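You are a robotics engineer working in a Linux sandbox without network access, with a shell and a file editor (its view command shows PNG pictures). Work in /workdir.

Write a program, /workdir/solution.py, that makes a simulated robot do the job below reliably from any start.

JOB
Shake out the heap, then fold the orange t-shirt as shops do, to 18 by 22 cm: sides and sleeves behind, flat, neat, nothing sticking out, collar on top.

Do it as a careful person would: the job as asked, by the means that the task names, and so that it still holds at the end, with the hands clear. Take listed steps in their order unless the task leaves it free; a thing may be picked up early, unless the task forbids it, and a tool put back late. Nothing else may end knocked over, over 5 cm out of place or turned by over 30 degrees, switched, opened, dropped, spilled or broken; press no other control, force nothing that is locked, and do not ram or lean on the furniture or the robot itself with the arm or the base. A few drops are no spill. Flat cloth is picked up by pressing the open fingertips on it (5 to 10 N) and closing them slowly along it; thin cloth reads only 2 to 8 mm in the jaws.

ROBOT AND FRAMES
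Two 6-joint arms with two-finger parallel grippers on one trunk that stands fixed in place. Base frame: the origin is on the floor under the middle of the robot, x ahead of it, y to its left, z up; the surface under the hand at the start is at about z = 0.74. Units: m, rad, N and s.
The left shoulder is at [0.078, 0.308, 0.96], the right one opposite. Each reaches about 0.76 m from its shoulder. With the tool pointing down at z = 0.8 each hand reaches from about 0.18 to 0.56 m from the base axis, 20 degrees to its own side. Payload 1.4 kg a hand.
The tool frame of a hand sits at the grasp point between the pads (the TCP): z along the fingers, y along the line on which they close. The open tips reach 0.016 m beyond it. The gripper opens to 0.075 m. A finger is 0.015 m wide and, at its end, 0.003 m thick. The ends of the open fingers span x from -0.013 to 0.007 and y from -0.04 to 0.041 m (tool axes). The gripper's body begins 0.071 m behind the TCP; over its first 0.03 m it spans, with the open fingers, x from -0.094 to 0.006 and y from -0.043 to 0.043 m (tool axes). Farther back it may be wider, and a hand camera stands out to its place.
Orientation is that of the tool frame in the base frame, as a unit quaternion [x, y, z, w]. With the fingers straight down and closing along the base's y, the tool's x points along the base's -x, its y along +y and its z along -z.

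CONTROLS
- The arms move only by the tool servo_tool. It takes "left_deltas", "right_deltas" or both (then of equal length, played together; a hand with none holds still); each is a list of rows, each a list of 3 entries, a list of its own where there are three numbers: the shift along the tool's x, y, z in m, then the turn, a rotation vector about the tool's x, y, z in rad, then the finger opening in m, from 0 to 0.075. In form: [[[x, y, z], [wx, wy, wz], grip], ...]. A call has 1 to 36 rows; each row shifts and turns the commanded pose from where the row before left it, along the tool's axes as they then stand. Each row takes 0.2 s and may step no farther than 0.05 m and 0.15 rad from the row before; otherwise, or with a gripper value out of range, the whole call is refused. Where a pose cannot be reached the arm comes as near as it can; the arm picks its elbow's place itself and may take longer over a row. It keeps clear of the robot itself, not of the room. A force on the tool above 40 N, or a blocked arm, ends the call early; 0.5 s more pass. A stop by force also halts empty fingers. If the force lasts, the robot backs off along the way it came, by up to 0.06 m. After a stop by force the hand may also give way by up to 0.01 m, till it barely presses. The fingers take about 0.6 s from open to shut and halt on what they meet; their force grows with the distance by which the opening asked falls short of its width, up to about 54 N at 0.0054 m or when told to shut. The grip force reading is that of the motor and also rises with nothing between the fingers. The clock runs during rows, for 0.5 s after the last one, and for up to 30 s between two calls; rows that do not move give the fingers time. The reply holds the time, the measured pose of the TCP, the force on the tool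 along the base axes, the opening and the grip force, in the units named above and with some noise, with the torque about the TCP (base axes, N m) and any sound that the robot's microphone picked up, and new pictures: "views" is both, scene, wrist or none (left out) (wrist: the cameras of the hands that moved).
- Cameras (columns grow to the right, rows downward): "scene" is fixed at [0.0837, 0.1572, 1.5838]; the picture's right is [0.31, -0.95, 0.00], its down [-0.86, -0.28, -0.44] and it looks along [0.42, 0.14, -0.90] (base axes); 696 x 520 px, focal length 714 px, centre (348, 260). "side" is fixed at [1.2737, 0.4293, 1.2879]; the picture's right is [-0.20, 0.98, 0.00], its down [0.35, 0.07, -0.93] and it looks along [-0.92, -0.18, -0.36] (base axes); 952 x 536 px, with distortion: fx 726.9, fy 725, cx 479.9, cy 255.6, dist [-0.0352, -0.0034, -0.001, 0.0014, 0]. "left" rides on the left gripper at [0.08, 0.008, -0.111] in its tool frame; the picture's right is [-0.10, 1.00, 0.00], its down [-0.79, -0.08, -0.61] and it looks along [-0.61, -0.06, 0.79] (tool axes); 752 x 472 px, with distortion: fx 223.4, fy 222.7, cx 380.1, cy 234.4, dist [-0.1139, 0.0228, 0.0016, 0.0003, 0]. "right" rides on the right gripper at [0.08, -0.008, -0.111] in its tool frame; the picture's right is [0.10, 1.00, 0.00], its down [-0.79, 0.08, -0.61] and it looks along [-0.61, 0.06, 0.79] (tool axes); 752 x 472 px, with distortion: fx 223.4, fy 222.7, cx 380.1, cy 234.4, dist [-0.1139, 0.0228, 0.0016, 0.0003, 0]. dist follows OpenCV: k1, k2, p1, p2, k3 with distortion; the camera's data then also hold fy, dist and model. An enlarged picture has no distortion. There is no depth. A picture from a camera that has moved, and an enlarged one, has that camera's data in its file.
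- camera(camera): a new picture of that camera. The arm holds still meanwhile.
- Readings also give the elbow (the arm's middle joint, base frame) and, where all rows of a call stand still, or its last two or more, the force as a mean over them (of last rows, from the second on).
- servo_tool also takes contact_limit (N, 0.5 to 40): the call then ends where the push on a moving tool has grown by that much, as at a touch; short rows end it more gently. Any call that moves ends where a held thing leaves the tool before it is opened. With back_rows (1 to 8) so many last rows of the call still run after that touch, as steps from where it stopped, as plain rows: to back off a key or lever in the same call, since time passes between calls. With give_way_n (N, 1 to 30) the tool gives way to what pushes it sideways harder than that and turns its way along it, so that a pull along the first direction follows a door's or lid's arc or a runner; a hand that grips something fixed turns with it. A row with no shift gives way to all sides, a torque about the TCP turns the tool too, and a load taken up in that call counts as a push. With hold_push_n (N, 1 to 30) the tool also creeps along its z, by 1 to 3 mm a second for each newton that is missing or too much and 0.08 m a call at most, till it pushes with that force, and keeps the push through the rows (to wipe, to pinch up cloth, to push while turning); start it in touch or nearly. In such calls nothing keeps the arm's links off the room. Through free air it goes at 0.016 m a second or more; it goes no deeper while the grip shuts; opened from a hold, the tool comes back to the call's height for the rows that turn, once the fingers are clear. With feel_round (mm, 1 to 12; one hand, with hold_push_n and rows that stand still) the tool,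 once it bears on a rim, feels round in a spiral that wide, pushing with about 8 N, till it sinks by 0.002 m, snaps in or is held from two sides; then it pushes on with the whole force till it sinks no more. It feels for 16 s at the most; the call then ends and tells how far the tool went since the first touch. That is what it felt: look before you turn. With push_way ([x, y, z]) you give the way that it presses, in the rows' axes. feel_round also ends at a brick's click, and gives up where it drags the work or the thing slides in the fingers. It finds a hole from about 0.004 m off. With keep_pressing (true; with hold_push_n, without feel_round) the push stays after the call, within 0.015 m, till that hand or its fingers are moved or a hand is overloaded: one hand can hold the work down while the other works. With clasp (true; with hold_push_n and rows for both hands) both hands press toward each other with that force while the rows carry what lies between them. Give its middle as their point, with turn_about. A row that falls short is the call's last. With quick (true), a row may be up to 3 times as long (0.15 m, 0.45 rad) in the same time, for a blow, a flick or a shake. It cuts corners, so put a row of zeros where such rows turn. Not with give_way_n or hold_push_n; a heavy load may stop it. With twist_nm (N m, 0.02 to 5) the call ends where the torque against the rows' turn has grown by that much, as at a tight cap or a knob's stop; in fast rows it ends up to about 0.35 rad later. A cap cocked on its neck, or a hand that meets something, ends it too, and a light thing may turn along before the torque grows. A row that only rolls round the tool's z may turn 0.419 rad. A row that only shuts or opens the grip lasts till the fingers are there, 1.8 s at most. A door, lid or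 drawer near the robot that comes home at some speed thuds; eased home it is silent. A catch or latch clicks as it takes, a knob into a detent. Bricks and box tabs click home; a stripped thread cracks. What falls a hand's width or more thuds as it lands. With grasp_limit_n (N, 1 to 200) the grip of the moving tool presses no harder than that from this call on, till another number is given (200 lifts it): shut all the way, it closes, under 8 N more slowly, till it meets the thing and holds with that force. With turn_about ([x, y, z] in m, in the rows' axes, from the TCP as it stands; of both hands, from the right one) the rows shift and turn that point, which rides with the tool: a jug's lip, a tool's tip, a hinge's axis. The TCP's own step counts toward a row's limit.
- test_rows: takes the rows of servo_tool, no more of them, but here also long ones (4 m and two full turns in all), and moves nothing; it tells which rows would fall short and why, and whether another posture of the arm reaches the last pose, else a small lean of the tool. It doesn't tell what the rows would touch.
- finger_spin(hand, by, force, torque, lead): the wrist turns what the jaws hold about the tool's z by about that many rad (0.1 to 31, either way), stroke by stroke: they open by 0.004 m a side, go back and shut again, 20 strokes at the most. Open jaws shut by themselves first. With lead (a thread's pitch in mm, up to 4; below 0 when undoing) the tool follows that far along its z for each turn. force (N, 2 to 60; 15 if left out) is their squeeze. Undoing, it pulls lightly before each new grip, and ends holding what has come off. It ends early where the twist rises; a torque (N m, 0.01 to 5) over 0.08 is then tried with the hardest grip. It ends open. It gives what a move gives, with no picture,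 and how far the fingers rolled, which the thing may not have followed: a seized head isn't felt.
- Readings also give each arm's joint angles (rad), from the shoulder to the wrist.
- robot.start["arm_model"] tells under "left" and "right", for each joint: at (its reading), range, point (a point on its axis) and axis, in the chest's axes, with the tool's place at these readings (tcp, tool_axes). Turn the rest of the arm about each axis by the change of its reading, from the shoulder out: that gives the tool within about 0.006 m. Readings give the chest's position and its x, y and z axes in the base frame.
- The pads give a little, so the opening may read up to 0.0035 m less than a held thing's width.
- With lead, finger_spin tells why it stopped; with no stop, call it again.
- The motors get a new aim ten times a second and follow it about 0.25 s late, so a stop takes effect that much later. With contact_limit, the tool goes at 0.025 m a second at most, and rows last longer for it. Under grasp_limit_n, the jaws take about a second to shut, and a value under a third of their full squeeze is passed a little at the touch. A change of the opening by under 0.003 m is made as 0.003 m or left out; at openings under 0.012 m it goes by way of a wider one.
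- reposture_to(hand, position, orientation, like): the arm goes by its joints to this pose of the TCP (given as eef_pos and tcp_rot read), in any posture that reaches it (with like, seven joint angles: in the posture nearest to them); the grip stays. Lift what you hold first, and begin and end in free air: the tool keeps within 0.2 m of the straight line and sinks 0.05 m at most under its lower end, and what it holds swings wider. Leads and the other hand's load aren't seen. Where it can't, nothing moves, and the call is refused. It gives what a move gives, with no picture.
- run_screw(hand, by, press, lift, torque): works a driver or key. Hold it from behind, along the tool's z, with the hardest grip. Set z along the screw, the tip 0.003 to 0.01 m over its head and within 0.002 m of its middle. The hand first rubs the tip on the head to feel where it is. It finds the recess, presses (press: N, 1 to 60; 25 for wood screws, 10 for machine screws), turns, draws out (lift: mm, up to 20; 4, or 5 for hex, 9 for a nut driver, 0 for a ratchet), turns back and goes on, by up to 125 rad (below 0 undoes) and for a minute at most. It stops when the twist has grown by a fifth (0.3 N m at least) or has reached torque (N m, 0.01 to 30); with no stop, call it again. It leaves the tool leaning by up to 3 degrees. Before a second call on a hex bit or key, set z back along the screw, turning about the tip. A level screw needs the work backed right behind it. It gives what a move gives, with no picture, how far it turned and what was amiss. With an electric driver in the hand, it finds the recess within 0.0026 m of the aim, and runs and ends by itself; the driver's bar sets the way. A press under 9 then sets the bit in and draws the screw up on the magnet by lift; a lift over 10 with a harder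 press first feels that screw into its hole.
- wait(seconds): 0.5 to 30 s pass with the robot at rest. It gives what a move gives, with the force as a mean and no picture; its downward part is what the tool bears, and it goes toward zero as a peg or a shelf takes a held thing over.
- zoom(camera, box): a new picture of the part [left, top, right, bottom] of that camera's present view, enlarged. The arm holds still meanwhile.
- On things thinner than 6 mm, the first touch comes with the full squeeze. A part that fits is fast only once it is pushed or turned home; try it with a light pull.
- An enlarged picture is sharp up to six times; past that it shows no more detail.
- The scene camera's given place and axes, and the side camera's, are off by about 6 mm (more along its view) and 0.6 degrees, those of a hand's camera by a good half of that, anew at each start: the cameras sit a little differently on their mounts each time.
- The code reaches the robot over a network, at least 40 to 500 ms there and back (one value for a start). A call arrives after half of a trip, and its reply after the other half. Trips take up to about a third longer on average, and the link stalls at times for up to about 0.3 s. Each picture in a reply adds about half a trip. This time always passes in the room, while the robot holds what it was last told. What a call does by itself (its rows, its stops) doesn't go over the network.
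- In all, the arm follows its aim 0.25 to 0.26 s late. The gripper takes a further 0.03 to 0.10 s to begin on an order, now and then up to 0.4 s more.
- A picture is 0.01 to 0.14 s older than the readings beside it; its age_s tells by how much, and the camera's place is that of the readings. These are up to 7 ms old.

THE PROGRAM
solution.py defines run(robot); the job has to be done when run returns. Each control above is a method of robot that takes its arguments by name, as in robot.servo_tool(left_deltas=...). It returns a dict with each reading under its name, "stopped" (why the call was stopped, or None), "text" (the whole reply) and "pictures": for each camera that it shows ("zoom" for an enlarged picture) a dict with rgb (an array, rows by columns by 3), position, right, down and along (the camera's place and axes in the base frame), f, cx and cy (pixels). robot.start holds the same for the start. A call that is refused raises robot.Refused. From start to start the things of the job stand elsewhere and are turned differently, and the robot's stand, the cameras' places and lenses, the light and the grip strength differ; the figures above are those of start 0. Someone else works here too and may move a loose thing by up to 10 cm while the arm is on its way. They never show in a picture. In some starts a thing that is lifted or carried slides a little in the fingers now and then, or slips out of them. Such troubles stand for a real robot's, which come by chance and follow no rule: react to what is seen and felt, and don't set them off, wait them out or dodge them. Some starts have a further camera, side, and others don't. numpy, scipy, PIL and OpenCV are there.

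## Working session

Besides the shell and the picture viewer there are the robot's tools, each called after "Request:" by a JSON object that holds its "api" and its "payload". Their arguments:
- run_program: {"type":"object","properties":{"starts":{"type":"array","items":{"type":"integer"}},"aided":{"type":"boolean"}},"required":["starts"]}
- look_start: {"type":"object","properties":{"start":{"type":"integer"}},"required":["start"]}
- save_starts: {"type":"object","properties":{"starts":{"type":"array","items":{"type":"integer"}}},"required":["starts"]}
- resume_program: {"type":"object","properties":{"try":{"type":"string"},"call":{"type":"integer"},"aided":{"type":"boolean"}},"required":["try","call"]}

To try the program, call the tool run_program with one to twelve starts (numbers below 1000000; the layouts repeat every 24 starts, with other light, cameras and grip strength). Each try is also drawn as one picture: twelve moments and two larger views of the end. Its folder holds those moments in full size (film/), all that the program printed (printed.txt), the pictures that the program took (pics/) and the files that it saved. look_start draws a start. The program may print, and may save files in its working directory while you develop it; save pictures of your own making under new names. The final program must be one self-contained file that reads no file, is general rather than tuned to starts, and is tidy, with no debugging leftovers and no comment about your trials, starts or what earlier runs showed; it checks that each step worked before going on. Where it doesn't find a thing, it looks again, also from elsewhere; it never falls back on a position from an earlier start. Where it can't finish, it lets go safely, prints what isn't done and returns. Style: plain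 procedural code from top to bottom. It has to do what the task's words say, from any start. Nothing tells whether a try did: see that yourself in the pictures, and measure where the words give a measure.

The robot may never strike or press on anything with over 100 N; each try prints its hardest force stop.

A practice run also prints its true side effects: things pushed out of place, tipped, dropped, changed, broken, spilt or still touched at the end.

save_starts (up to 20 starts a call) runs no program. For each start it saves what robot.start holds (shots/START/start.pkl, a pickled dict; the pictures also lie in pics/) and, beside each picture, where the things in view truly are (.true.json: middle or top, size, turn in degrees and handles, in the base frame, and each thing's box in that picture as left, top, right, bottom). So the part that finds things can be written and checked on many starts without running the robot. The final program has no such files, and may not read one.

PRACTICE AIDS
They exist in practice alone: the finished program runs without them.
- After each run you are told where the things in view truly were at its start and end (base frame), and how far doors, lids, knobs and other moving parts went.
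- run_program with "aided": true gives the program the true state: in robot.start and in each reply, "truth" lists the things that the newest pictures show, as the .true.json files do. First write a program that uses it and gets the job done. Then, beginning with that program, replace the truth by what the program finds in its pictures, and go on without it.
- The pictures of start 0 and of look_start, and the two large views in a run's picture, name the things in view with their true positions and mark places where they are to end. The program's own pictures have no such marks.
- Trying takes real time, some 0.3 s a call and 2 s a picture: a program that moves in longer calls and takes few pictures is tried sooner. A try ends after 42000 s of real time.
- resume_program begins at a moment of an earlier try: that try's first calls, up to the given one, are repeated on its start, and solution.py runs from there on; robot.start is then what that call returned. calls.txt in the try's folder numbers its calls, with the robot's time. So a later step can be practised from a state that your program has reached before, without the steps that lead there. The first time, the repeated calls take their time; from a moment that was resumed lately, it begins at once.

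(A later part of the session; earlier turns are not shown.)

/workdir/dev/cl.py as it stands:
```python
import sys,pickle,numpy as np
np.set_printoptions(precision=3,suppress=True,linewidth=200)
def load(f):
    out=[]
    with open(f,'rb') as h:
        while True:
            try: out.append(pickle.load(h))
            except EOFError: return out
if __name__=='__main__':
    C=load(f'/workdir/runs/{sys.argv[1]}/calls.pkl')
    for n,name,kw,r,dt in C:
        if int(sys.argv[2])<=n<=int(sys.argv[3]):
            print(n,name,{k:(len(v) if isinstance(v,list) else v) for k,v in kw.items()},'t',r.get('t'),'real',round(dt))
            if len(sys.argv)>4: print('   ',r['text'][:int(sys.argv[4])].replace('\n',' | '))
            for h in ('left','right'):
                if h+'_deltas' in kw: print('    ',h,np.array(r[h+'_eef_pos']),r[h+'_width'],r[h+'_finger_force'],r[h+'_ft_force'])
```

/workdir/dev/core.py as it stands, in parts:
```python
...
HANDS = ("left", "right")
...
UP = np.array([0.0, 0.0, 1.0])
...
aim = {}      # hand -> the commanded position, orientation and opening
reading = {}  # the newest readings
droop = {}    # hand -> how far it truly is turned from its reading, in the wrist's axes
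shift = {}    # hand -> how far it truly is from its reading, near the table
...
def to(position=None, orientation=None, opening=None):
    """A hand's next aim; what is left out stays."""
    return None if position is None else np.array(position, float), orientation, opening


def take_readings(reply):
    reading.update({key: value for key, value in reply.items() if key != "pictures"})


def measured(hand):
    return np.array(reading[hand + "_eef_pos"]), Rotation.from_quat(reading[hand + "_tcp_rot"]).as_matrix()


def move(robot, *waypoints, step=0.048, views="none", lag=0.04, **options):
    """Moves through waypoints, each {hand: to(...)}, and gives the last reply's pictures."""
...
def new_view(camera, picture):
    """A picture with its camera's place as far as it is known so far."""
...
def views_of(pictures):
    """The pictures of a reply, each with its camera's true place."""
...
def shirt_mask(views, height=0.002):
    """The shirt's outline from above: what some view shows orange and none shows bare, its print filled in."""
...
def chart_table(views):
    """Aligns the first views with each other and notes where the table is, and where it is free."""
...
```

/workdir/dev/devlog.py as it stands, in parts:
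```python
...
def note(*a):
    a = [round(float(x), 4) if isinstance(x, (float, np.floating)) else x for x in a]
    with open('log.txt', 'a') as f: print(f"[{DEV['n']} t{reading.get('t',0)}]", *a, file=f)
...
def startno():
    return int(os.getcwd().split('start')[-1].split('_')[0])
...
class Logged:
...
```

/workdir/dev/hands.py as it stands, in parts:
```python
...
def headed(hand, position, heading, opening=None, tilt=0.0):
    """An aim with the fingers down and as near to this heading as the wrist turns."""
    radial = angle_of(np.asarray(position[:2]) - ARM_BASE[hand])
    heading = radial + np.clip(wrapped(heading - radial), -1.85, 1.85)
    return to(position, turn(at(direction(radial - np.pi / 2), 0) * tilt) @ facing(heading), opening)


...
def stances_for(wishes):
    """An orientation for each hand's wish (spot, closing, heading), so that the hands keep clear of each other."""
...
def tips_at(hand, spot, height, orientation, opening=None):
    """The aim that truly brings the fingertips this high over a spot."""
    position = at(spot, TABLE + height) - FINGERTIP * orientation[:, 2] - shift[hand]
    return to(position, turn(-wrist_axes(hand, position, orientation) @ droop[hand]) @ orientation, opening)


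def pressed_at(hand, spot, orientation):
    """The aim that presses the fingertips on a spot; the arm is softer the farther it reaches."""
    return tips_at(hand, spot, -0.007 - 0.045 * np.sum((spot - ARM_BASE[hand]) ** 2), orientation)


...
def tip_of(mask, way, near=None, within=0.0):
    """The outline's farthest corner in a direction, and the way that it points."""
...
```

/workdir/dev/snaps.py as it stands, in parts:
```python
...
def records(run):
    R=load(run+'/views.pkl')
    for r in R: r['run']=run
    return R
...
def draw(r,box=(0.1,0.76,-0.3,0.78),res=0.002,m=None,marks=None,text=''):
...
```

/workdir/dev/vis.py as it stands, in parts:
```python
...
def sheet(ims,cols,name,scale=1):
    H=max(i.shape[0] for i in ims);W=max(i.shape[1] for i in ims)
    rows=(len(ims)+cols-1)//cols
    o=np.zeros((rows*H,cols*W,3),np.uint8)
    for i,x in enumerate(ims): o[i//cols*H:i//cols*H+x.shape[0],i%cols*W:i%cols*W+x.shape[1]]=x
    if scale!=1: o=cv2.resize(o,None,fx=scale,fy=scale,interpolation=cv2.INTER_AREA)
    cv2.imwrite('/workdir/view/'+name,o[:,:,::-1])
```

```bash
cd /workdir/dev; cat > exp8a.py <<'E'

OVERVIEW = {"left": headed("left", (0.3, 0.44, 1.15), 0.25, 0.0), "right": headed("right", (0.33, -0.08, 1.08), 2.0, 0.0)}
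def survey(robot):
    take_readings(robot.start)
    for hand in HANDS:
        aim[hand], droop[hand], shift[hand] = measured(hand) + (0.075,), np.zeros(3), np.zeros(3)
    views = [new_view(hand, robot.start['pictures'][hand]) for hand in HANDS]
    pictures = move(robot, {'left': headed('left', (0.33, 0.45, 1.0), -1.0, 0.0), 'right': headed('right', (0.3, -0.12, 0.98), 0.7, 0.0)}, views='wrist')
    views += [new_view(c, p) for c, p in pictures.items()]
    views += [new_view(c, p) for c, p in move(robot, OVERVIEW, views='both').items()]
    chart_table(views); mask = shirt_mask(views)
    return mask
def run(robot):
    robot = Logged(robot); n = startno(); note('begin', time.strftime('%H:%M:%S'))
    mask = survey(robot); V = n % 4; h = 'left'
    tip, outward = tip_of(mask, np.array([-0.3, 1.0])); spot = tip - outward * 0.022
    R = stances_for({h: (spot, outward, 0.0)})[h]
    shift[h] = np.zeros(3)
    views = views_of(move(robot, {h: tips_at(h, spot, 0.125, R, 0.032)}, {h: tips_at(h, spot, 0.055, R, 0.032)}, views='wrist', quick=True, step=0.1))
    note('hover', (measured(h)[0] - aim[h][0]) * 1000, views[0]['agreed'])
    shift[h] = views[0]['error'][3:]
    for k in range(5):
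        t = reading['t']; low = pressed_at(h, spot, R); p = low[0]
        down = [{h: tips_at(h, spot, 0.018, R, 0.032)}, {h: low}]; up = {h: to(p + UP * 0.04)}; opt = {}
        if V == 0: close = [{h: to(p - UP * 0.0005)}] + [{h: to(p - UP * 0.001 * (i % 2 == 0), None, g)} for i, g in enumerate((0.016, 0, 0, 0))]
        if V == 1: close = [{h: to(p - UP * 0.0005)}, {h: to(opening=0.0)}]; opt = dict(grasp_limit_n=45)
        if V == 2: close = [{h: to(p - UP * 0.0005)}] + [{h: to(p - UP * 0.002 * (i % 2 == 0), None, g)} for i, g in enumerate((0.02, 0.008, 0, 0, 0))]
        if V == 3: close = [{h: to(p - UP * 0.0005)}, {h: to(opening=0.012)}, {h: to(opening=0.0)}]
        try: move(robot, *down, *close, up, step=0.03, lag=0.05, **opt)
        except Setback as e: note(e)
        note('V', V, 'dt', reading['t'] - t, reading[h + '_width'], reading[h + '_finger_force'], time.strftime('%H:%M:%S'))
        spot = spot - outward * 0.006
        move(robot, {h: to(opening=0.032)}, {h: tips_at(h, spot, 0.05, R, 0.032)})
    print(open('log.txt').read())
E
cat core.py hands.py exp8a.py devlog.py > ../solution.py
```

```text
(no output)
```

Request:
{"api": "run_program", "payload": {"starts": [48,49], "aided": true}}

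```text
start 48: the program ran to its end; ended at 29 s after 13 calls; force stops 1, the hardest at 40 N; side effects: boat tee is still touched; picture: runs/012_start48/film.png
truly, at the start (base frame, m): orange t-shirt middle [0.417, 0.351, 0.772], its own corners (two of the hem, then the upper outer ends) [[0.496, 0.355, 0.741], [0.424, 0.346, 0.741], [0.368, 0.449, 0.741], [0.472, 0.274, 0.741]], the middle of its top edge [0.333, 0.373, 0.745], 20% lying open; red mailer left inner wall middle [0.34, -0.158, 0.741], turned to 0.0 degrees (shut 90.0, open 0.0); red mailer left wall top middle [0.34, -0.193, 0.741], turned to 0.0 degrees (shut 90.0, open 0.0); red mailer left outer wall middle [0.34, -0.229, 0.741], turned to -0.0 degrees (shut 90.0, open 0.0); red mailer left front ear middle [0.255, -0.241, 0.741], turned to -0.0 degrees (shut 90.0, open 0.0); red mailer left back ear middle [0.425, -0.241, 0.741], turned to 0.0 degrees (shut 90.0, open 0.0); red mailer left lid wing middle [0.511, -0.249, 0.741], turned to 0.0 degrees (shut 90.0, open 0.0); red mailer front wall middle [0.254, -0.35, 0.741], turned to 0.0 degrees (shut 90.0, open 0.0); red mailer middle [0.34, -0.35, 0.741], turned -90.0 degrees; enamel basin middle [0.654, 0.015, 0.78], turned -88.0 degrees
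truly, at the end (base frame, m): orange t-shirt middle [0.411, 0.357, 0.766], its own corners (two of the hem, then the upper outer ends) [[0.496, 0.355, 0.741], [0.417, 0.362, 0.741], [0.354, 0.453, 0.741], [0.472, 0.274, 0.741]], the middle of its top edge [0.326, 0.37, 0.745], 22% lying open; red mailer left inner wall middle [0.34, -0.158, 0.741], turned to 0.0 degrees (shut 90.0, open 0.0); red mailer left wall top middle [0.34, -0.193, 0.741], turned to 0.0 degrees (shut 90.0, open 0.0); red mailer left outer wall middle [0.34, -0.229, 0.741], turned to -0.0 degrees (shut 90.0, open 0.0); red mailer left front ear middle [0.255, -0.241, 0.741], turned to -0.0 degrees (shut 90.0, open 0.0); red mailer left back ear middle [0.425, -0.241, 0.741], turned to 0.0 degrees (shut 90.0, open 0.0); red mailer middle [0.34, -0.35, 0.741], turned -90.0 degrees; red mailer front wall middle [0.254, -0.35, 0.741], turned to 0.0 degrees (shut 90.0, open 0.0)
truly, parts that move: red mailer left inner wall turns from 90 (shut) to 0 (open) degrees: 0 at the start, 0 to 0 on the way, 0 at the end; red mailer left wall top turns from 90 (shut) to 0 (open) degrees: 0 at the start, 0 to 0 on the way, 0 at the end; red mailer left outer wall turns from 90 (shut) to 0 (open) degrees: -0 at the start, -0 to -0 on the way, -0 at the end; red mailer left front ear turns from 90 (shut) to 0 (open) degrees: -0 at the start, -0 to -0 on the way, -0 at the end; red mailer left back ear turns from 90 (shut) to 0 (open) degrees: 0 at the start, 0 to 0 on the way, 0 at the end; red mailer left lid wing turns from 90 (shut) to 0 (open) degrees: 0 at the start, 0 to 0 on the way, 0 at the end; red mailer front wall turns from 90 (shut) to 0 (open) degrees: 0 at the start, 0 to 0 on the way, 0 at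 the end; red mailer back wall turns from 90 (shut) to 0 (open) degrees: -0 at the start, -0 to -0 on the way, -0 at the end
[0 t0] begin 10:36:20
[3 t8.1] hover [2.034 0.522 1.613] 63.0
[4 t11.4] V 0 dt 3.3 0.0024 53.7 10:38:04
[6 t15.9] V 0 dt 3.2 0.0046 5.6 10:40:11
[8 t17.6] STOPPED stopped in row 5 (left hand): the force on the tool passed its limit at 40 N (the readings are from after the stop); the commanded pose is now the measured one
[8 t19.0] stopped in row 5 (left hand): the force on the tool passed its limit at 40 N (the readings are from after the stop); the commanded pose is now the measured one
[8 t19.0] V 0 dt 1.4 0.0156 0.0 10:41:36
[10 t23.8] V 0 dt 3.6 0.0033 54.2 10:44:05
[12 t28.2] V 0 dt 3.1 0.0033 53.9 10:46:30

start 49: the program ran to its end; ended at 32 s after 13 calls; force stops 0; side effects: boat tee is still touched; picture: runs/012_start49/film.png
truly, at the start (base frame, m): orange t-shirt middle [0.373, 0.269, 0.772], its own corners (two of the hem, then the upper outer ends) [[0.294, 0.265, 0.741], [0.366, 0.274, 0.741], [0.422, 0.171, 0.741], [0.318, 0.346, 0.741]], the middle of its top edge [0.457, 0.247, 0.745], 21% lying open; red mailer left inner wall middle [0.29, -0.258, 0.741], turned to 0.0 degrees (shut 90.0, open 0.0); red mailer left wall top middle [0.29, -0.293, 0.741], turned to 0.0 degrees (shut 90.0, open 0.0); enamel basin middle [0.627, -0.062, 0.78], turned -95.0 degrees; red mailer left outer wall middle [0.29, -0.329, 0.741], turned to -0.0 degrees (shut 90.0, open 0.0); red mailer left front ear middle [0.205, -0.341, 0.741], turned to -0.0 degrees (shut 90.0, open 0.0)
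truly, at the end (base frame, m): orange t-shirt middle [0.366, 0.28, 0.764], its own corners (two of the hem, then the upper outer ends) [[0.291, 0.257, 0.742], [0.363, 0.271, 0.741], [0.428, 0.175, 0.741], [0.297, 0.361, 0.741]], the middle of its top edge [0.457, 0.268, 0.744], 24% lying open; red mailer left inner wall middle [0.29, -0.258, 0.741], turned to 0.0 degrees (shut 90.0, open 0.0); red mailer left wall top middle [0.29, -0.293, 0.741], turned to 0.0 degrees (shut 90.0, open 0.0); red mailer left outer wall middle [0.29, -0.329, 0.741], turned to -0.0 degrees (shut 90.0, open 0.0); red mailer left back ear middle [0.375, -0.341, 0.741], turned to 0.0 degrees (shut 90.0, open 0.0); enamel basin middle [0.627, -0.062, 0.78], turned -95.0 degrees; red mailer left front ear middle [0.205, -0.341, 0.741], turned to -0.0 degrees (shut 90.0, open 0.0)
truly, parts that move: red mailer left inner wall turns from 90 (shut) to 0 (open) degrees: 0 at the start, 0 to 0 on the way, 0 at the end; red mailer left wall top turns from 90 (shut) to 0 (open) degrees: 0 at the start, 0 to 0 on the way, 0 at the end; red mailer left outer wall turns from 90 (shut) to 0 (open) degrees: -0 at the start, -0 to -0 on the way, -0 at the end; red mailer left front ear turns from 90 (shut) to 0 (open) degrees: -0 at the start, -0 to -0 on the way, -0 at the end; red mailer left back ear turns from 90 (shut) to 0 (open) degrees: 0 at the start, 0 to 0 on the way, 0 at the end; red mailer left lid wing turns from 90 (shut) to 0 (open) degrees: 0 at the start, 0 to 0 on the way, 0 at the end; red mailer back wall turns from 90 (shut) to 0 (open) degrees: -0 at the start, -0 to -0 on the way, -0 at the end; red mailer front wall turns from 90 (shut) to 0 (open) degrees: 0 at the start,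 0 to 0 on the way, 0 at the end
[0 t0] begin 10:36:15
[3 t9.2] hover [ 2.095 -1.282 -0.087] 111.0
[4 t12.6] V 1 dt 3.4 0.0021 55.5 10:37:58
[6 t17.1] V 1 dt 3.1 0.0036 54.9 10:40:08
[8 t21.6] V 1 dt 3.1 0.0039 54.8 10:42:33
[10 t26.1] V 1 dt 3.1 0.0033 55.5 10:45:02
[12 t30.7] V 1 dt 3.2 0.0045 50.7 10:47:12
```

Request:
{"api": "run_program", "payload": {"starts": [50,51], "aided": true}}

```text
start 50: the program ran to its end; ended at 32 s after 13 calls; force stops 0; side effects: boat tee is still touched; picture: runs/013_start50/film.png
truly, at the start (base frame, m): orange t-shirt middle [0.373, 0.369, 0.772], its own corners (two of the hem, then the upper outer ends) [[0.294, 0.365, 0.741], [0.366, 0.374, 0.741], [0.422, 0.271, 0.741], [0.318, 0.446, 0.741]], the middle of its top edge [0.457, 0.347, 0.745], 21% lying open; red mailer left inner wall middle [0.29, -0.158, 0.741], turned to 0.0 degrees (shut 90.0, open 0.0); red mailer left wall top middle [0.29, -0.193, 0.741], turned to 0.0 degrees (shut 90.0, open 0.0); red mailer left outer wall middle [0.29, -0.229, 0.741], turned to -0.0 degrees (shut 90.0, open 0.0); red mailer left front ear middle [0.205, -0.241, 0.741], turned to -0.0 degrees (shut 90.0, open 0.0); red mailer left back ear middle [0.375, -0.241, 0.741], turned to 0.0 degrees (shut 90.0, open 0.0); red mailer left lid wing middle [0.461, -0.249, 0.741], turned to 0.0 degrees (shut 90.0, open 0.0); enamel basin middle [0.61, 0.02, 0.78], turned -79.0 degrees; red mailer middle [0.29, -0.35, 0.741], turned -90.0 degrees; red mailer front wall middle [0.204, -0.35, 0.741], turned to 0.0 degrees (shut 90.0, open 0.0); red mailer back wall middle [0.377, -0.35, 0.741], turned to -0.0 degrees (shut 90.0, open 0.0)
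truly, at the end (base frame, m): orange t-shirt middle [0.363, 0.38, 0.763], its own corners (two of the hem, then the upper outer ends) [[0.289, 0.356, 0.741], [0.36, 0.37, 0.741], [0.428, 0.276, 0.741], [0.292, 0.469, 0.741]], the middle of its top edge [0.456, 0.368, 0.745], 24% lying open; red mailer left inner wall middle [0.29, -0.158, 0.741], turned to 0.0 degrees (shut 90.0, open 0.0); red mailer left wall top middle [0.29, -0.193, 0.741], turned to 0.0 degrees (shut 90.0, open 0.0); red mailer left outer wall middle [0.29, -0.229, 0.741], turned to -0.0 degrees (shut 90.0, open 0.0); red mailer left back ear middle [0.375, -0.241, 0.741], turned to 0.0 degrees (shut 90.0, open 0.0); red mailer left front ear middle [0.205, -0.241, 0.741], turned to -0.0 degrees (shut 90.0, open 0.0); red mailer left lid wing middle [0.461, -0.249, 0.741], turned to 0.0 degrees (shut 90.0, open 0.0); enamel basin middle [0.61, 0.02, 0.78], turned -79.0 degrees; red mailer middle [0.29, -0.35, 0.741], turned -90.0 degrees; red mailer back wall middle [0.377, -0.35, 0.741], turned to -0.0 degrees (shut 90.0, open 0.0)
truly, parts that move: red mailer left inner wall turns from 90 (shut) to 0 (open) degrees: 0 at the start, 0 to 0 on the way, 0 at the end; red mailer left wall top turns from 90 (shut) to 0 (open) degrees: 0 at the start, 0 to 0 on the way, 0 at the end; red mailer left outer wall turns from 90 (shut) to 0 (open) degrees: -0 at the start, -0 to -0 on the way, -0 at the end; red mailer left front ear turns from 90 (shut) to 0 (open) degrees: -0 at the start, -0 to -0 on the way, -0 at the end; red mailer left back ear turns from 90 (shut) to 0 (open) degrees: 0 at the start, 0 to 0 on the way, 0 at the end; red mailer left lid wing turns from 90 (shut) to 0 (open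) degrees: 0 at the start, 0 to 0 on the way, 0 at the end; red mailer front wall turns from 90 (shut) to 0 (open) degrees: 0 at the start, 0 to 0 on the way, 0 at the end; red mailer back wall turns from 90 (shut) to 0 (open) degrees: -0 at the start, -0 to -0 on the way, -0 at the end
[0 t0] begin 10:49:42
[3 t8.8] hover [3.346 0.455 1.413] 113.0
[4 t12.7] V 2 dt 3.9 0.0017 55.9 10:51:26
[6 t17.1] V 2 dt 3.0 0.0044 18.3 10:52:57
[8 t21.4] V 2 dt 3.0 0.0048 10.0 10:54:23
[10 t25.8] V 2 dt 3.0 0.0044 11.2 10:56:13
[12 t30.1] V 2 dt 3.0 0.0044 14.4 10:57:45

start 51: the program ran to its end; ended at 53 s after 13 calls; force stops 0; side effects: boat tee is still touched; picture: runs/013_start51/film.png
truly, at the start (base frame, m): orange t-shirt middle [0.367, 0.351, 0.772], its own corners (two of the hem, then the upper outer ends) [[0.446, 0.355, 0.741], [0.374, 0.346, 0.741], [0.318, 0.449, 0.741], [0.422, 0.274, 0.741]], the middle of its top edge [0.283, 0.373, 0.745], 20% lying open; red mailer left inner wall middle [0.29, -0.158, 0.741], turned to 0.0 degrees (shut 90.0, open 0.0); red mailer left wall top middle [0.29, -0.193, 0.741], turned to 0.0 degrees (shut 90.0, open 0.0); red mailer left outer wall middle [0.29, -0.229, 0.741], turned to -0.0 degrees (shut 90.0, open 0.0); red mailer left front ear middle [0.205, -0.241, 0.741], turned to -0.0 degrees (shut 90.0, open 0.0); red mailer left back ear middle [0.375, -0.241, 0.741], turned to 0.0 degrees (shut 90.0, open 0.0); red mailer left lid wing middle [0.461, -0.249, 0.741], turned to 0.0 degrees (shut 90.0, open 0.0); enamel basin middle [0.62, 0.03, 0.78], turned -86.0 degrees; red mailer middle [0.29, -0.35, 0.741], turned -90.0 degrees; red mailer front wall middle [0.204, -0.35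, 0.741], turned to 0.0 degrees (shut 90.0, open 0.0); red mailer back wall middle [0.377, -0.35, 0.741], turned to -0.0 degrees (shut 90.0, open 0.0)
truly, at the end (base frame, m): orange t-shirt middle [0.361, 0.358, 0.765], its own corners (two of the hem, then the upper outer ends) [[0.446, 0.355, 0.741], [0.368, 0.36, 0.741], [0.311, 0.462, 0.741], [0.422, 0.274, 0.741]], the middle of its top edge [0.275, 0.37, 0.745], 22% lying open; red mailer left inner wall middle [0.29, -0.158, 0.741], turned to 0.0 degrees (shut 90.0, open 0.0); red mailer left wall top middle [0.29, -0.193, 0.741], turned to 0.0 degrees (shut 90.0, open 0.0); red mailer left outer wall middle [0.29, -0.229, 0.741], turned to -0.0 degrees (shut 90.0, open 0.0); red mailer left back ear middle [0.375, -0.241, 0.741], turned to 0.0 degrees (shut 90.0, open 0.0); red mailer left front ear middle [0.205, -0.241, 0.741], turned to -0.0 degrees (shut 90.0, open 0.0); red mailer left lid wing middle [0.461, -0.249, 0.741], turned to 0.0 degrees (shut 90.0, open 0.0); red mailer back wall middle [0.377, -0.35, 0.741], turned to -0.0 degrees (shut 90.0, open 0.0); red mailer middle [0.29, -0.35, 0.741], turned -90.0 degrees; enamel basin middle [0.62, 0.03, 0.78], turned -86.0 degrees; red mailer lid middle [0.461, -0.35, 0.741], turned to -0.0 degrees (shut 90.0, open 0.0); red mailer front wall middle [0.204, -0.35, 0.741], turned to 0.0 degrees (shut 90.0, open 0.0)
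truly, parts that move: red mailer left inner wall turns from 90 (shut) to 0 (open) degrees: 0 at the start, 0 to 0 on the way, 0 at the end; red mailer left wall top turns from 90 (shut) to 0 (open) degrees: 0 at the start, 0 to 0 on the way, 0 at the end; red mailer left outer wall turns from 90 (shut) to 0 (open) degrees: -0 at the start, -0 to -0 on the way, -0 at the end; red mailer left front ear turns from 90 (shut) to 0 (open) degrees: -0 at the start, -0 to -0 on the way, -0 at the end; red mailer left back ear turns from 90 (shut) to 0 (open) degrees: 0 at the start, 0 to 0 on the way, 0 at the end; red mailer left lid wing turns from 90 (shut) to 0 (open) degrees: 0 at the start, 0 to 0 on the way, 0 at the end; red mailer front wall turns from 90 (shut) to 0 (open) degrees: 0 at the start, 0 to 0 on the way, 0 at the end; red mailer back wall turns from 90 (shut) to 0 (open) degrees: -0 at the start, -0 to -0 on the way, -0 at the end
[0 t0] begin 10:49:44
[3 t8.1] hover [2.256 2.348 2.813] 71.0
[4 t15.9] V 3 dt 7.8 0.0023 13.9 10:53:00
[6 t25.0] V 3 dt 7.8 0.0029 17.1 10:56:40
[8 t33.7] V 3 dt 7.5 0.0036 5.7 10:59:47
[10 t42.5] V 3 dt 7.5 0.0034 17.9 11:02:47
[12 t51.4] V 3 dt 7.7 0.0029 18.8 11:05:25
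```

```bash
cd /workdir/dev; ls; python cl.py 012_start48 6 9 400 | cut -c1-420; python - <<'E'
import sys; sys.path.insert(0,'/workdir/dev')
from cl import load
import numpy as np
C=load('/workdir/runs/012_start48/calls.pkl')
for n,name,kw,r,dt in C:
    if n in (7,8): print(n,np.array([x[0]+[x[2]] for x in kw['left_deltas']]))
E
```

```text
ba1.pkl
ba11.pkl
ba16.pkl
ba2.pkl
ba20.pkl
ba3.pkl
ba6.pkl
ba7.pkl
c1.py
c2.py
c3.py
c3_1.txt
c3_11.txt
c3_16.txt
c3_20.txt
c3_3.txt
c3_6.txt
c3_7.txt
c4.py
c5.py
calib0.py
cl.py
col.py
core.py
core5.py
devlog.py
exp2.py
exp3.py
exp4.py
exp5.py
exp6.py
exp7.py
exp8a.py
hands.py
hi.py
kin.py
lib0.py
mock.py
pr.py
sn.py
snaps.py
t1.py
vis.py
6 servo_tool {'views': 'none', 'left_deltas': 10} t 15.9 real 100
    t: 15.9 | left_eef_pos: [0.3664, 0.4393, 0.7757] | left_tcp_rot: [-0.058, 0.998, -0.01, -0.012] | left_ft_force: [1.1, -0.3, -1.3] | left_wrist_torque: [-0.03, 0.01, 0.05] | left_width: 0.0046 | left_finger_force: 5.6 | left_joint angles: [-0.396, 0.672, 0.0, 1.785, 0.712, 1.559, -0.279] | left_elbow: [0.2299, 0.3711, 1.1669] | right_eef_pos: [0.3301, -0.0802, 1.0774] | right_tcp_rot: [0.834, -0.538, 0.026, -0.12
     left [0.366 0.439 0.776] 0.0046 5.6 [1.1, -0.3, -1.3]
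7 servo_tool {'views': 'none', 'left_deltas': 2} t 17.6 real 42
    t: 17.6 | left_eef_pos: [0.3666, 0.4362, 0.7995] | left_tcp_rot: [-0.056, 0.998, -0.007, -0.01] | left_ft_force: [0.5, 0.4, -2.2] | left_wrist_torque: [0.02, -0.05, -0.01] | left_width: 0.0317 | left_finger_force: 0.0 | left_joint angles: [-0.386, 0.613, 0.0, 1.773, 0.78, 1.564, -0.274] | left_elbow: [0.2188, 0.365, 1.176] | right_eef_pos: [0.3301, -0.0802, 1.0775] | right_tcp_rot: [0.834, -0.538, 0.026, -0.125] 
     left [0.367 0.436 0.799] 0.0317 0.0 [0.5, 0.4, -2.2]
8 servo_tool {'views': 'none', 'left_deltas': 10} t 19.0 real 42
    t: 19.0 | left_eef_pos: [0.3712, 0.437, 0.7592] | left_tcp_rot: [-0.056, 0.998, -0.007, -0.003] | left_ft_force: [-2.0, -1.4, 1.4] | left_wrist_torque: [0.04, -0.02, -0.02] | left_width: 0.0156 | left_finger_force: 0.0 | left_joint angles: [-0.386, 0.705, 0.0, 1.801, 0.646, 1.559, -0.274] | left_elbow: [0.2368, 0.3719, 1.161] | right_eef_pos: [0.3303, -0.0805, 1.0773] | right_tcp_rot: [0.833, -0.538, 0.026, -0.12
     left [0.371 0.437 0.759] 0.0156 0.0 [-2.0, -1.4, 1.4]
9 servo_tool {'views': 'none', 'left_deltas': 2} t 20.2 real 36
    t: 20.2 | left_eef_pos: [0.3675, 0.4311, 0.7983] | left_tcp_rot: [-0.054, 0.998, -0.008, -0.012] | left_ft_force: [-0.4, -0.2, -1.4] | left_wrist_torque: [-0.01, -0.02, -0.01] | left_width: 0.0319 | left_finger_force: 0.0 | left_joint angles: [-0.372, 0.614, 0.0, 1.777, 0.778, 1.564, -0.265] | left_elbow: [0.22, 0.3629, 1.1759] | right_eef_pos: [0.3304, -0.0805, 1.0774] | right_tcp_rot: [0.833, -0.538, 0.026, -0.
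     left [0.367 0.431 0.798] 0.0319 0.0 [-0.4, -0.2, -1.4]
7 [[ 0.     0.     0.     0.032]
 [ 0.    -0.006 -0.022  0.032]]
8 [[-0.     0.     0.016  0.032]
 [-0.     0.     0.016  0.032]
 [-0.     0.     0.03   0.032]
 [-0.     0.     0.     0.032]
 [-0.     0.     0.     0.016]
 [ 0.    -0.    -0.001  0.   ]
 [-0.     0.     0.001  0.   ]
 [ 0.    -0.    -0.001  0.   ]
 [ 0.    -0.    -0.02   0.   ]
 [ 0.    -0.    -0.02   0.   ]]
```

```bash
cd /workdir/dev; python snaps.py a.png 6 0.8 '010_start*' 'heap.look|tail2.look|lay.look|lay.over' 0.1 0.7 -0.3 0.75
```

```text
(no output)
```

View /workdir/view/a.png

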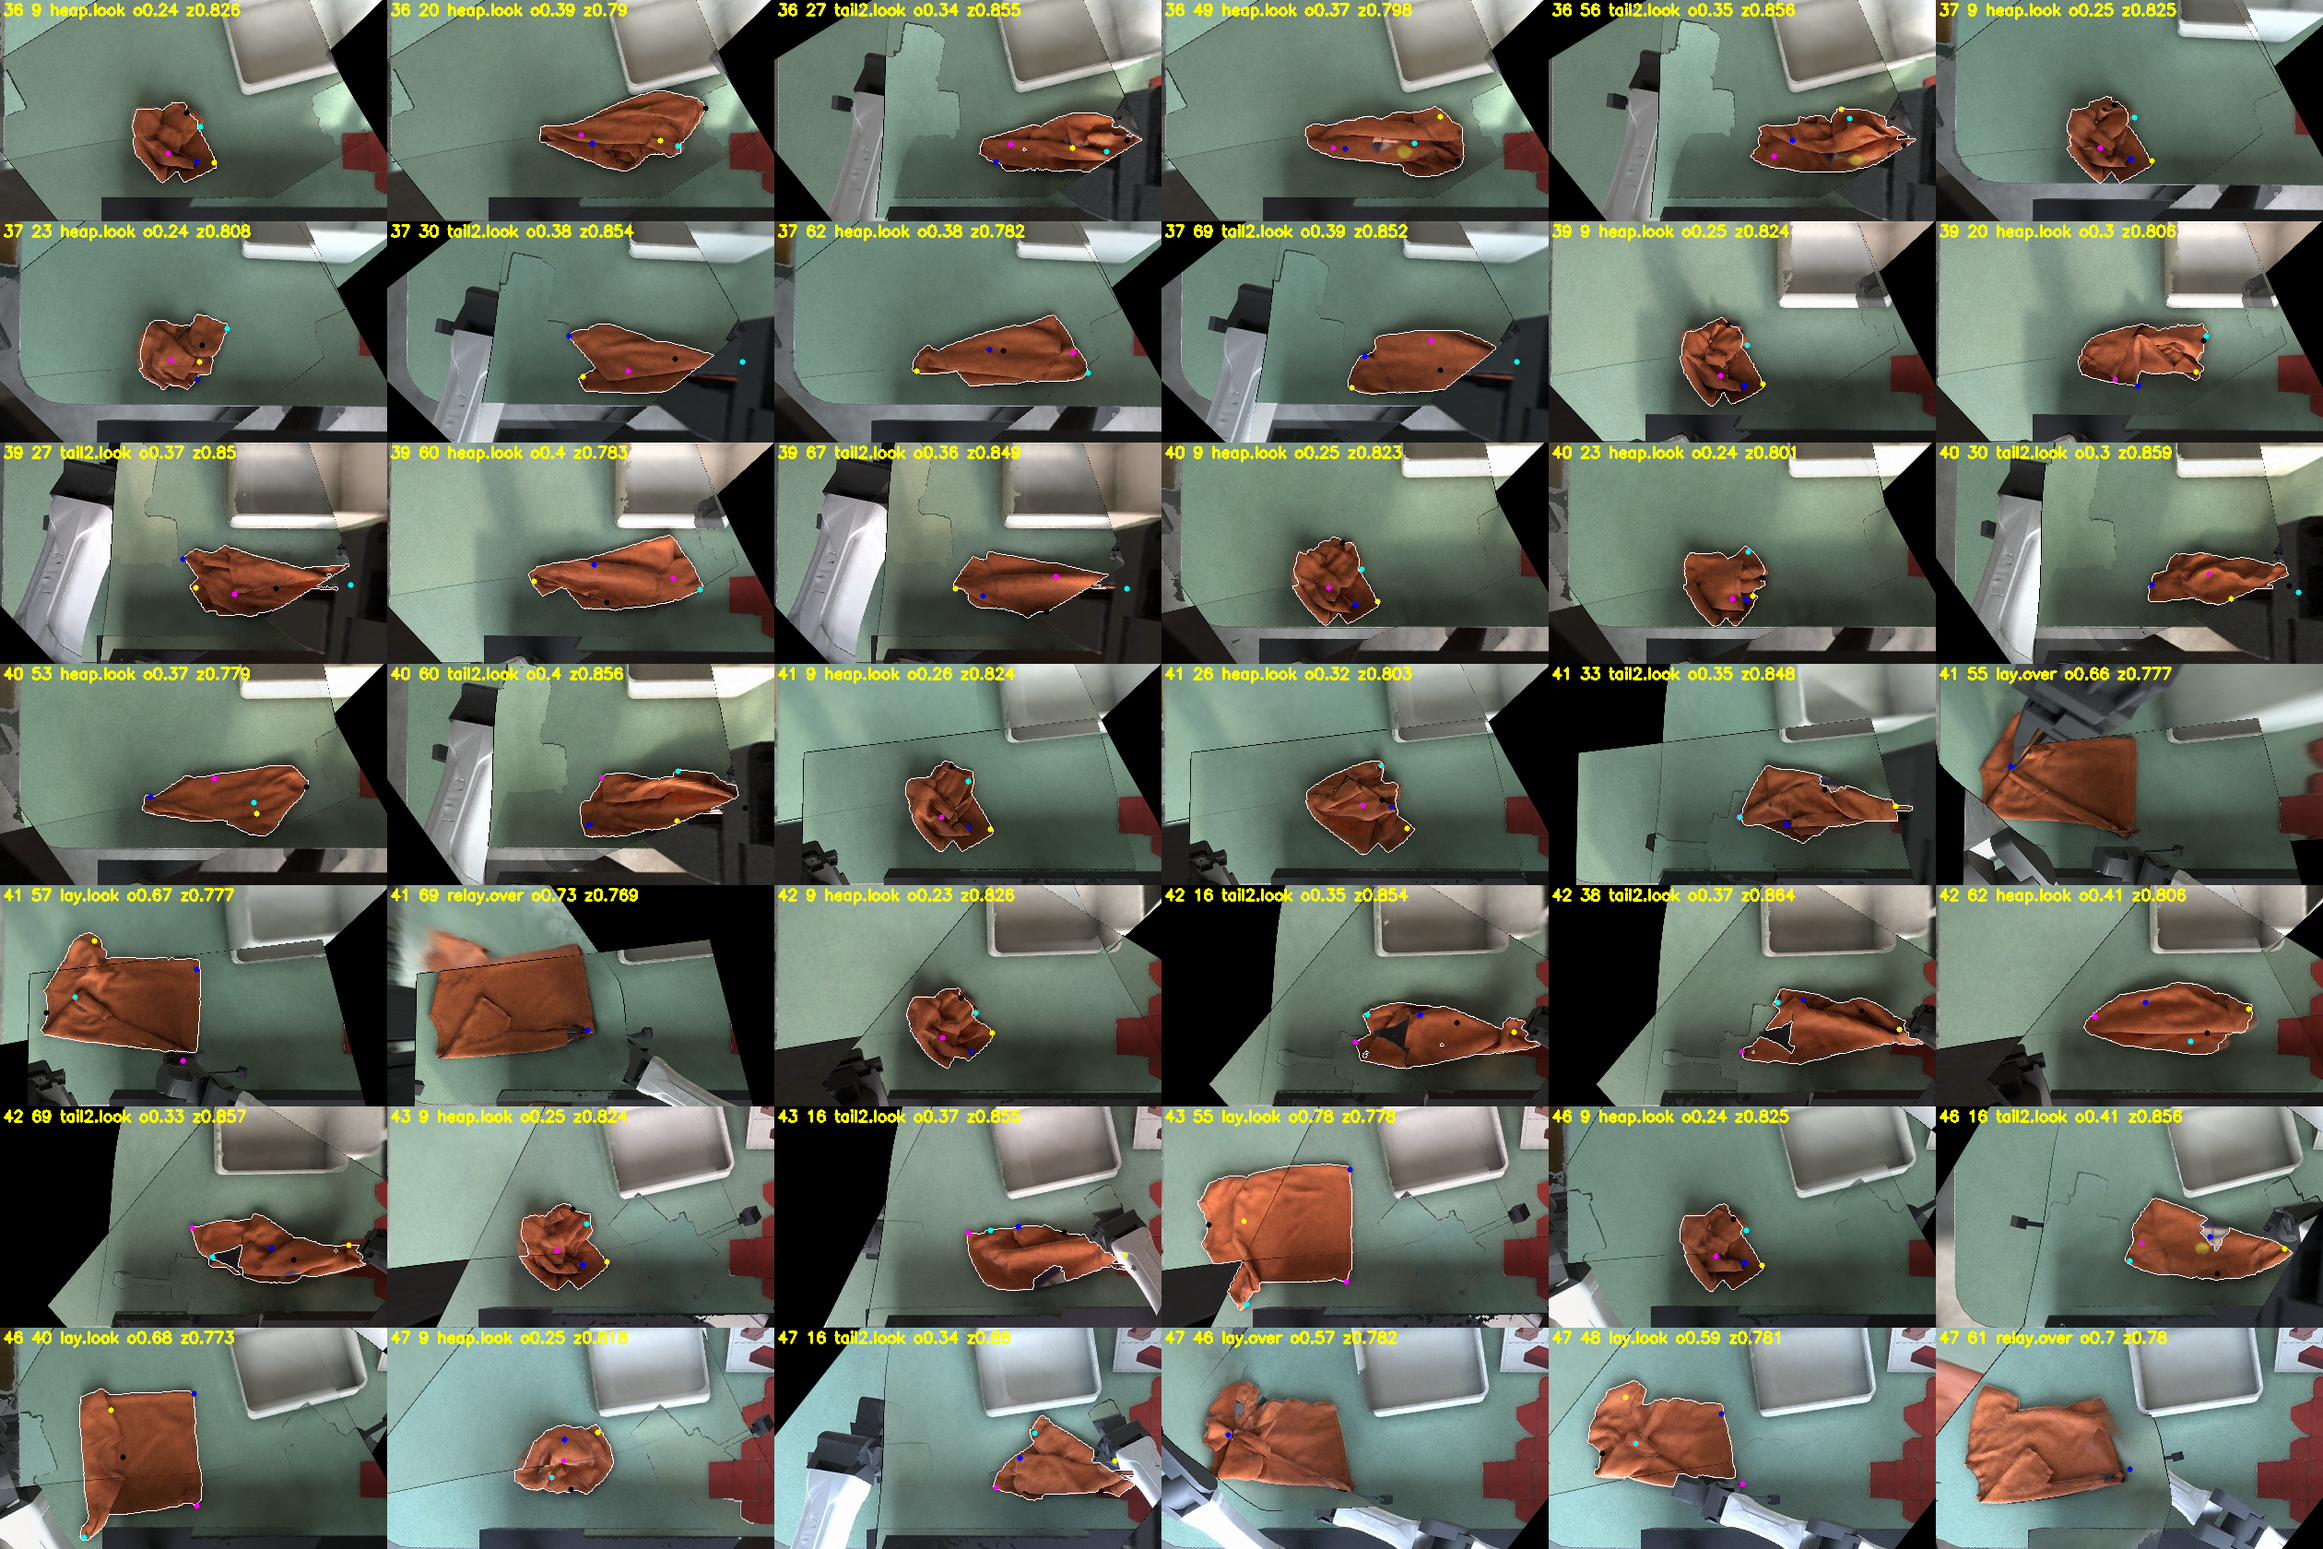

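```bash
cd /workdir/dev; grep -h place /workdir/runs/010_*/log.txt | cut -c1-150; python - <<'E'
import snaps,cv2,numpy as np
from vis import sheet
R=snaps.records('/workdir/runs/010_start41'); ims=[]
for r in R:
    if r['n'] in (71,77,83,89):
        ims.append(snaps.draw(r,(0.2,0.62,0.15,0.7),0.0009,m=np.zeros((400,660),bool)))
for r in R:
    if r['n'] in (78,84):
        v=snaps.views(r)[0]; ims.append(cv2.resize(v['rgb'],(611,467)))
sheet(ims,3,'a.png',1)
E
```

```text
[2 t5.1] place [0.37  0.225] 92.0 [-0.091 -0.103 -0.149 -0.176 -0.123 -0.145 -0.07  -0.051 -0.006 -0.022  0.006  0.001  0.003]
[2 t4.9] place [0.366 0.064] 76.0 [-0.063 -0.111 -0.061 -0.044 -0.078 -0.195 -0.222 -0.17   0.002 -0.137  0.002  0.022  0.   ]
[2 t4.7] place [0.366 0.064] 76.0 [ 0.    -0.048  0.    -0.034 -0.086 -0.204 -0.21  -0.18  -0.052 -0.137  0.002  0.022  0.   ]
[2 t5.3] place [0.379 0.246] 96.0 [-0.123 -0.12  -0.179 -0.179 -0.13  -0.141 -0.042 -0.042  0.002 -0.009 -0.003  0.005 -0.   ]
[2 t5.3] place [0.366 0.064] 76.0 [-0.069 -0.116 -0.064 -0.041 -0.069 -0.185 -0.226 -0.175 -0.002 -0.137  0.002  0.022  0.   ]
[2 t5.6] place [0.37  0.225] 92.0 [-0.082 -0.1   -0.14  -0.181 -0.128 -0.151 -0.108 -0.065 -0.006 -0.022  0.006  0.001  0.003]
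[2 t5.2] place [0.37 0.22] 90.0 [-0.039 -0.06  -0.096 -0.156 -0.114 -0.133 -0.086 -0.059 -0.006 -0.022  0.005  0.006  0.   ]
[2 t4.9] place [0.379 0.246] 96.0 [-0.1   -0.105 -0.158 -0.179 -0.13  -0.143 -0.034 -0.044  0.    -0.009 -0.003  0.005 -0.   ]
[2 t5.3] place [0.37  0.215] 88.0 [-0.107 -0.127 -0.163 -0.171 -0.111 -0.13  -0.033 -0.019  0.004 -0.022  0.004  0.011 -0.002]
[2 t5.4] place [0.37 0.22] 90.0 [-0.164 -0.185 -0.221 -0.268 -0.254 -0.135 -0.042 -0.022 -0.002 -0.022  0.005  0.006  0.   ]
[2 t5.8] place [0.37  0.225] 92.0 [-0.111 -0.123 -0.169 -0.177 -0.124 -0.121 -0.035 -0.011 -0.002 -0.022  0.006  0.001  0.003]
[2 t5.2] place [0.379 0.246] 96.0 [-0.051 -0.055 -0.109 -0.177 -0.128 -0.16  -0.086 -0.097  0.002 -0.009 -0.003  0.005 -0.   ]
```

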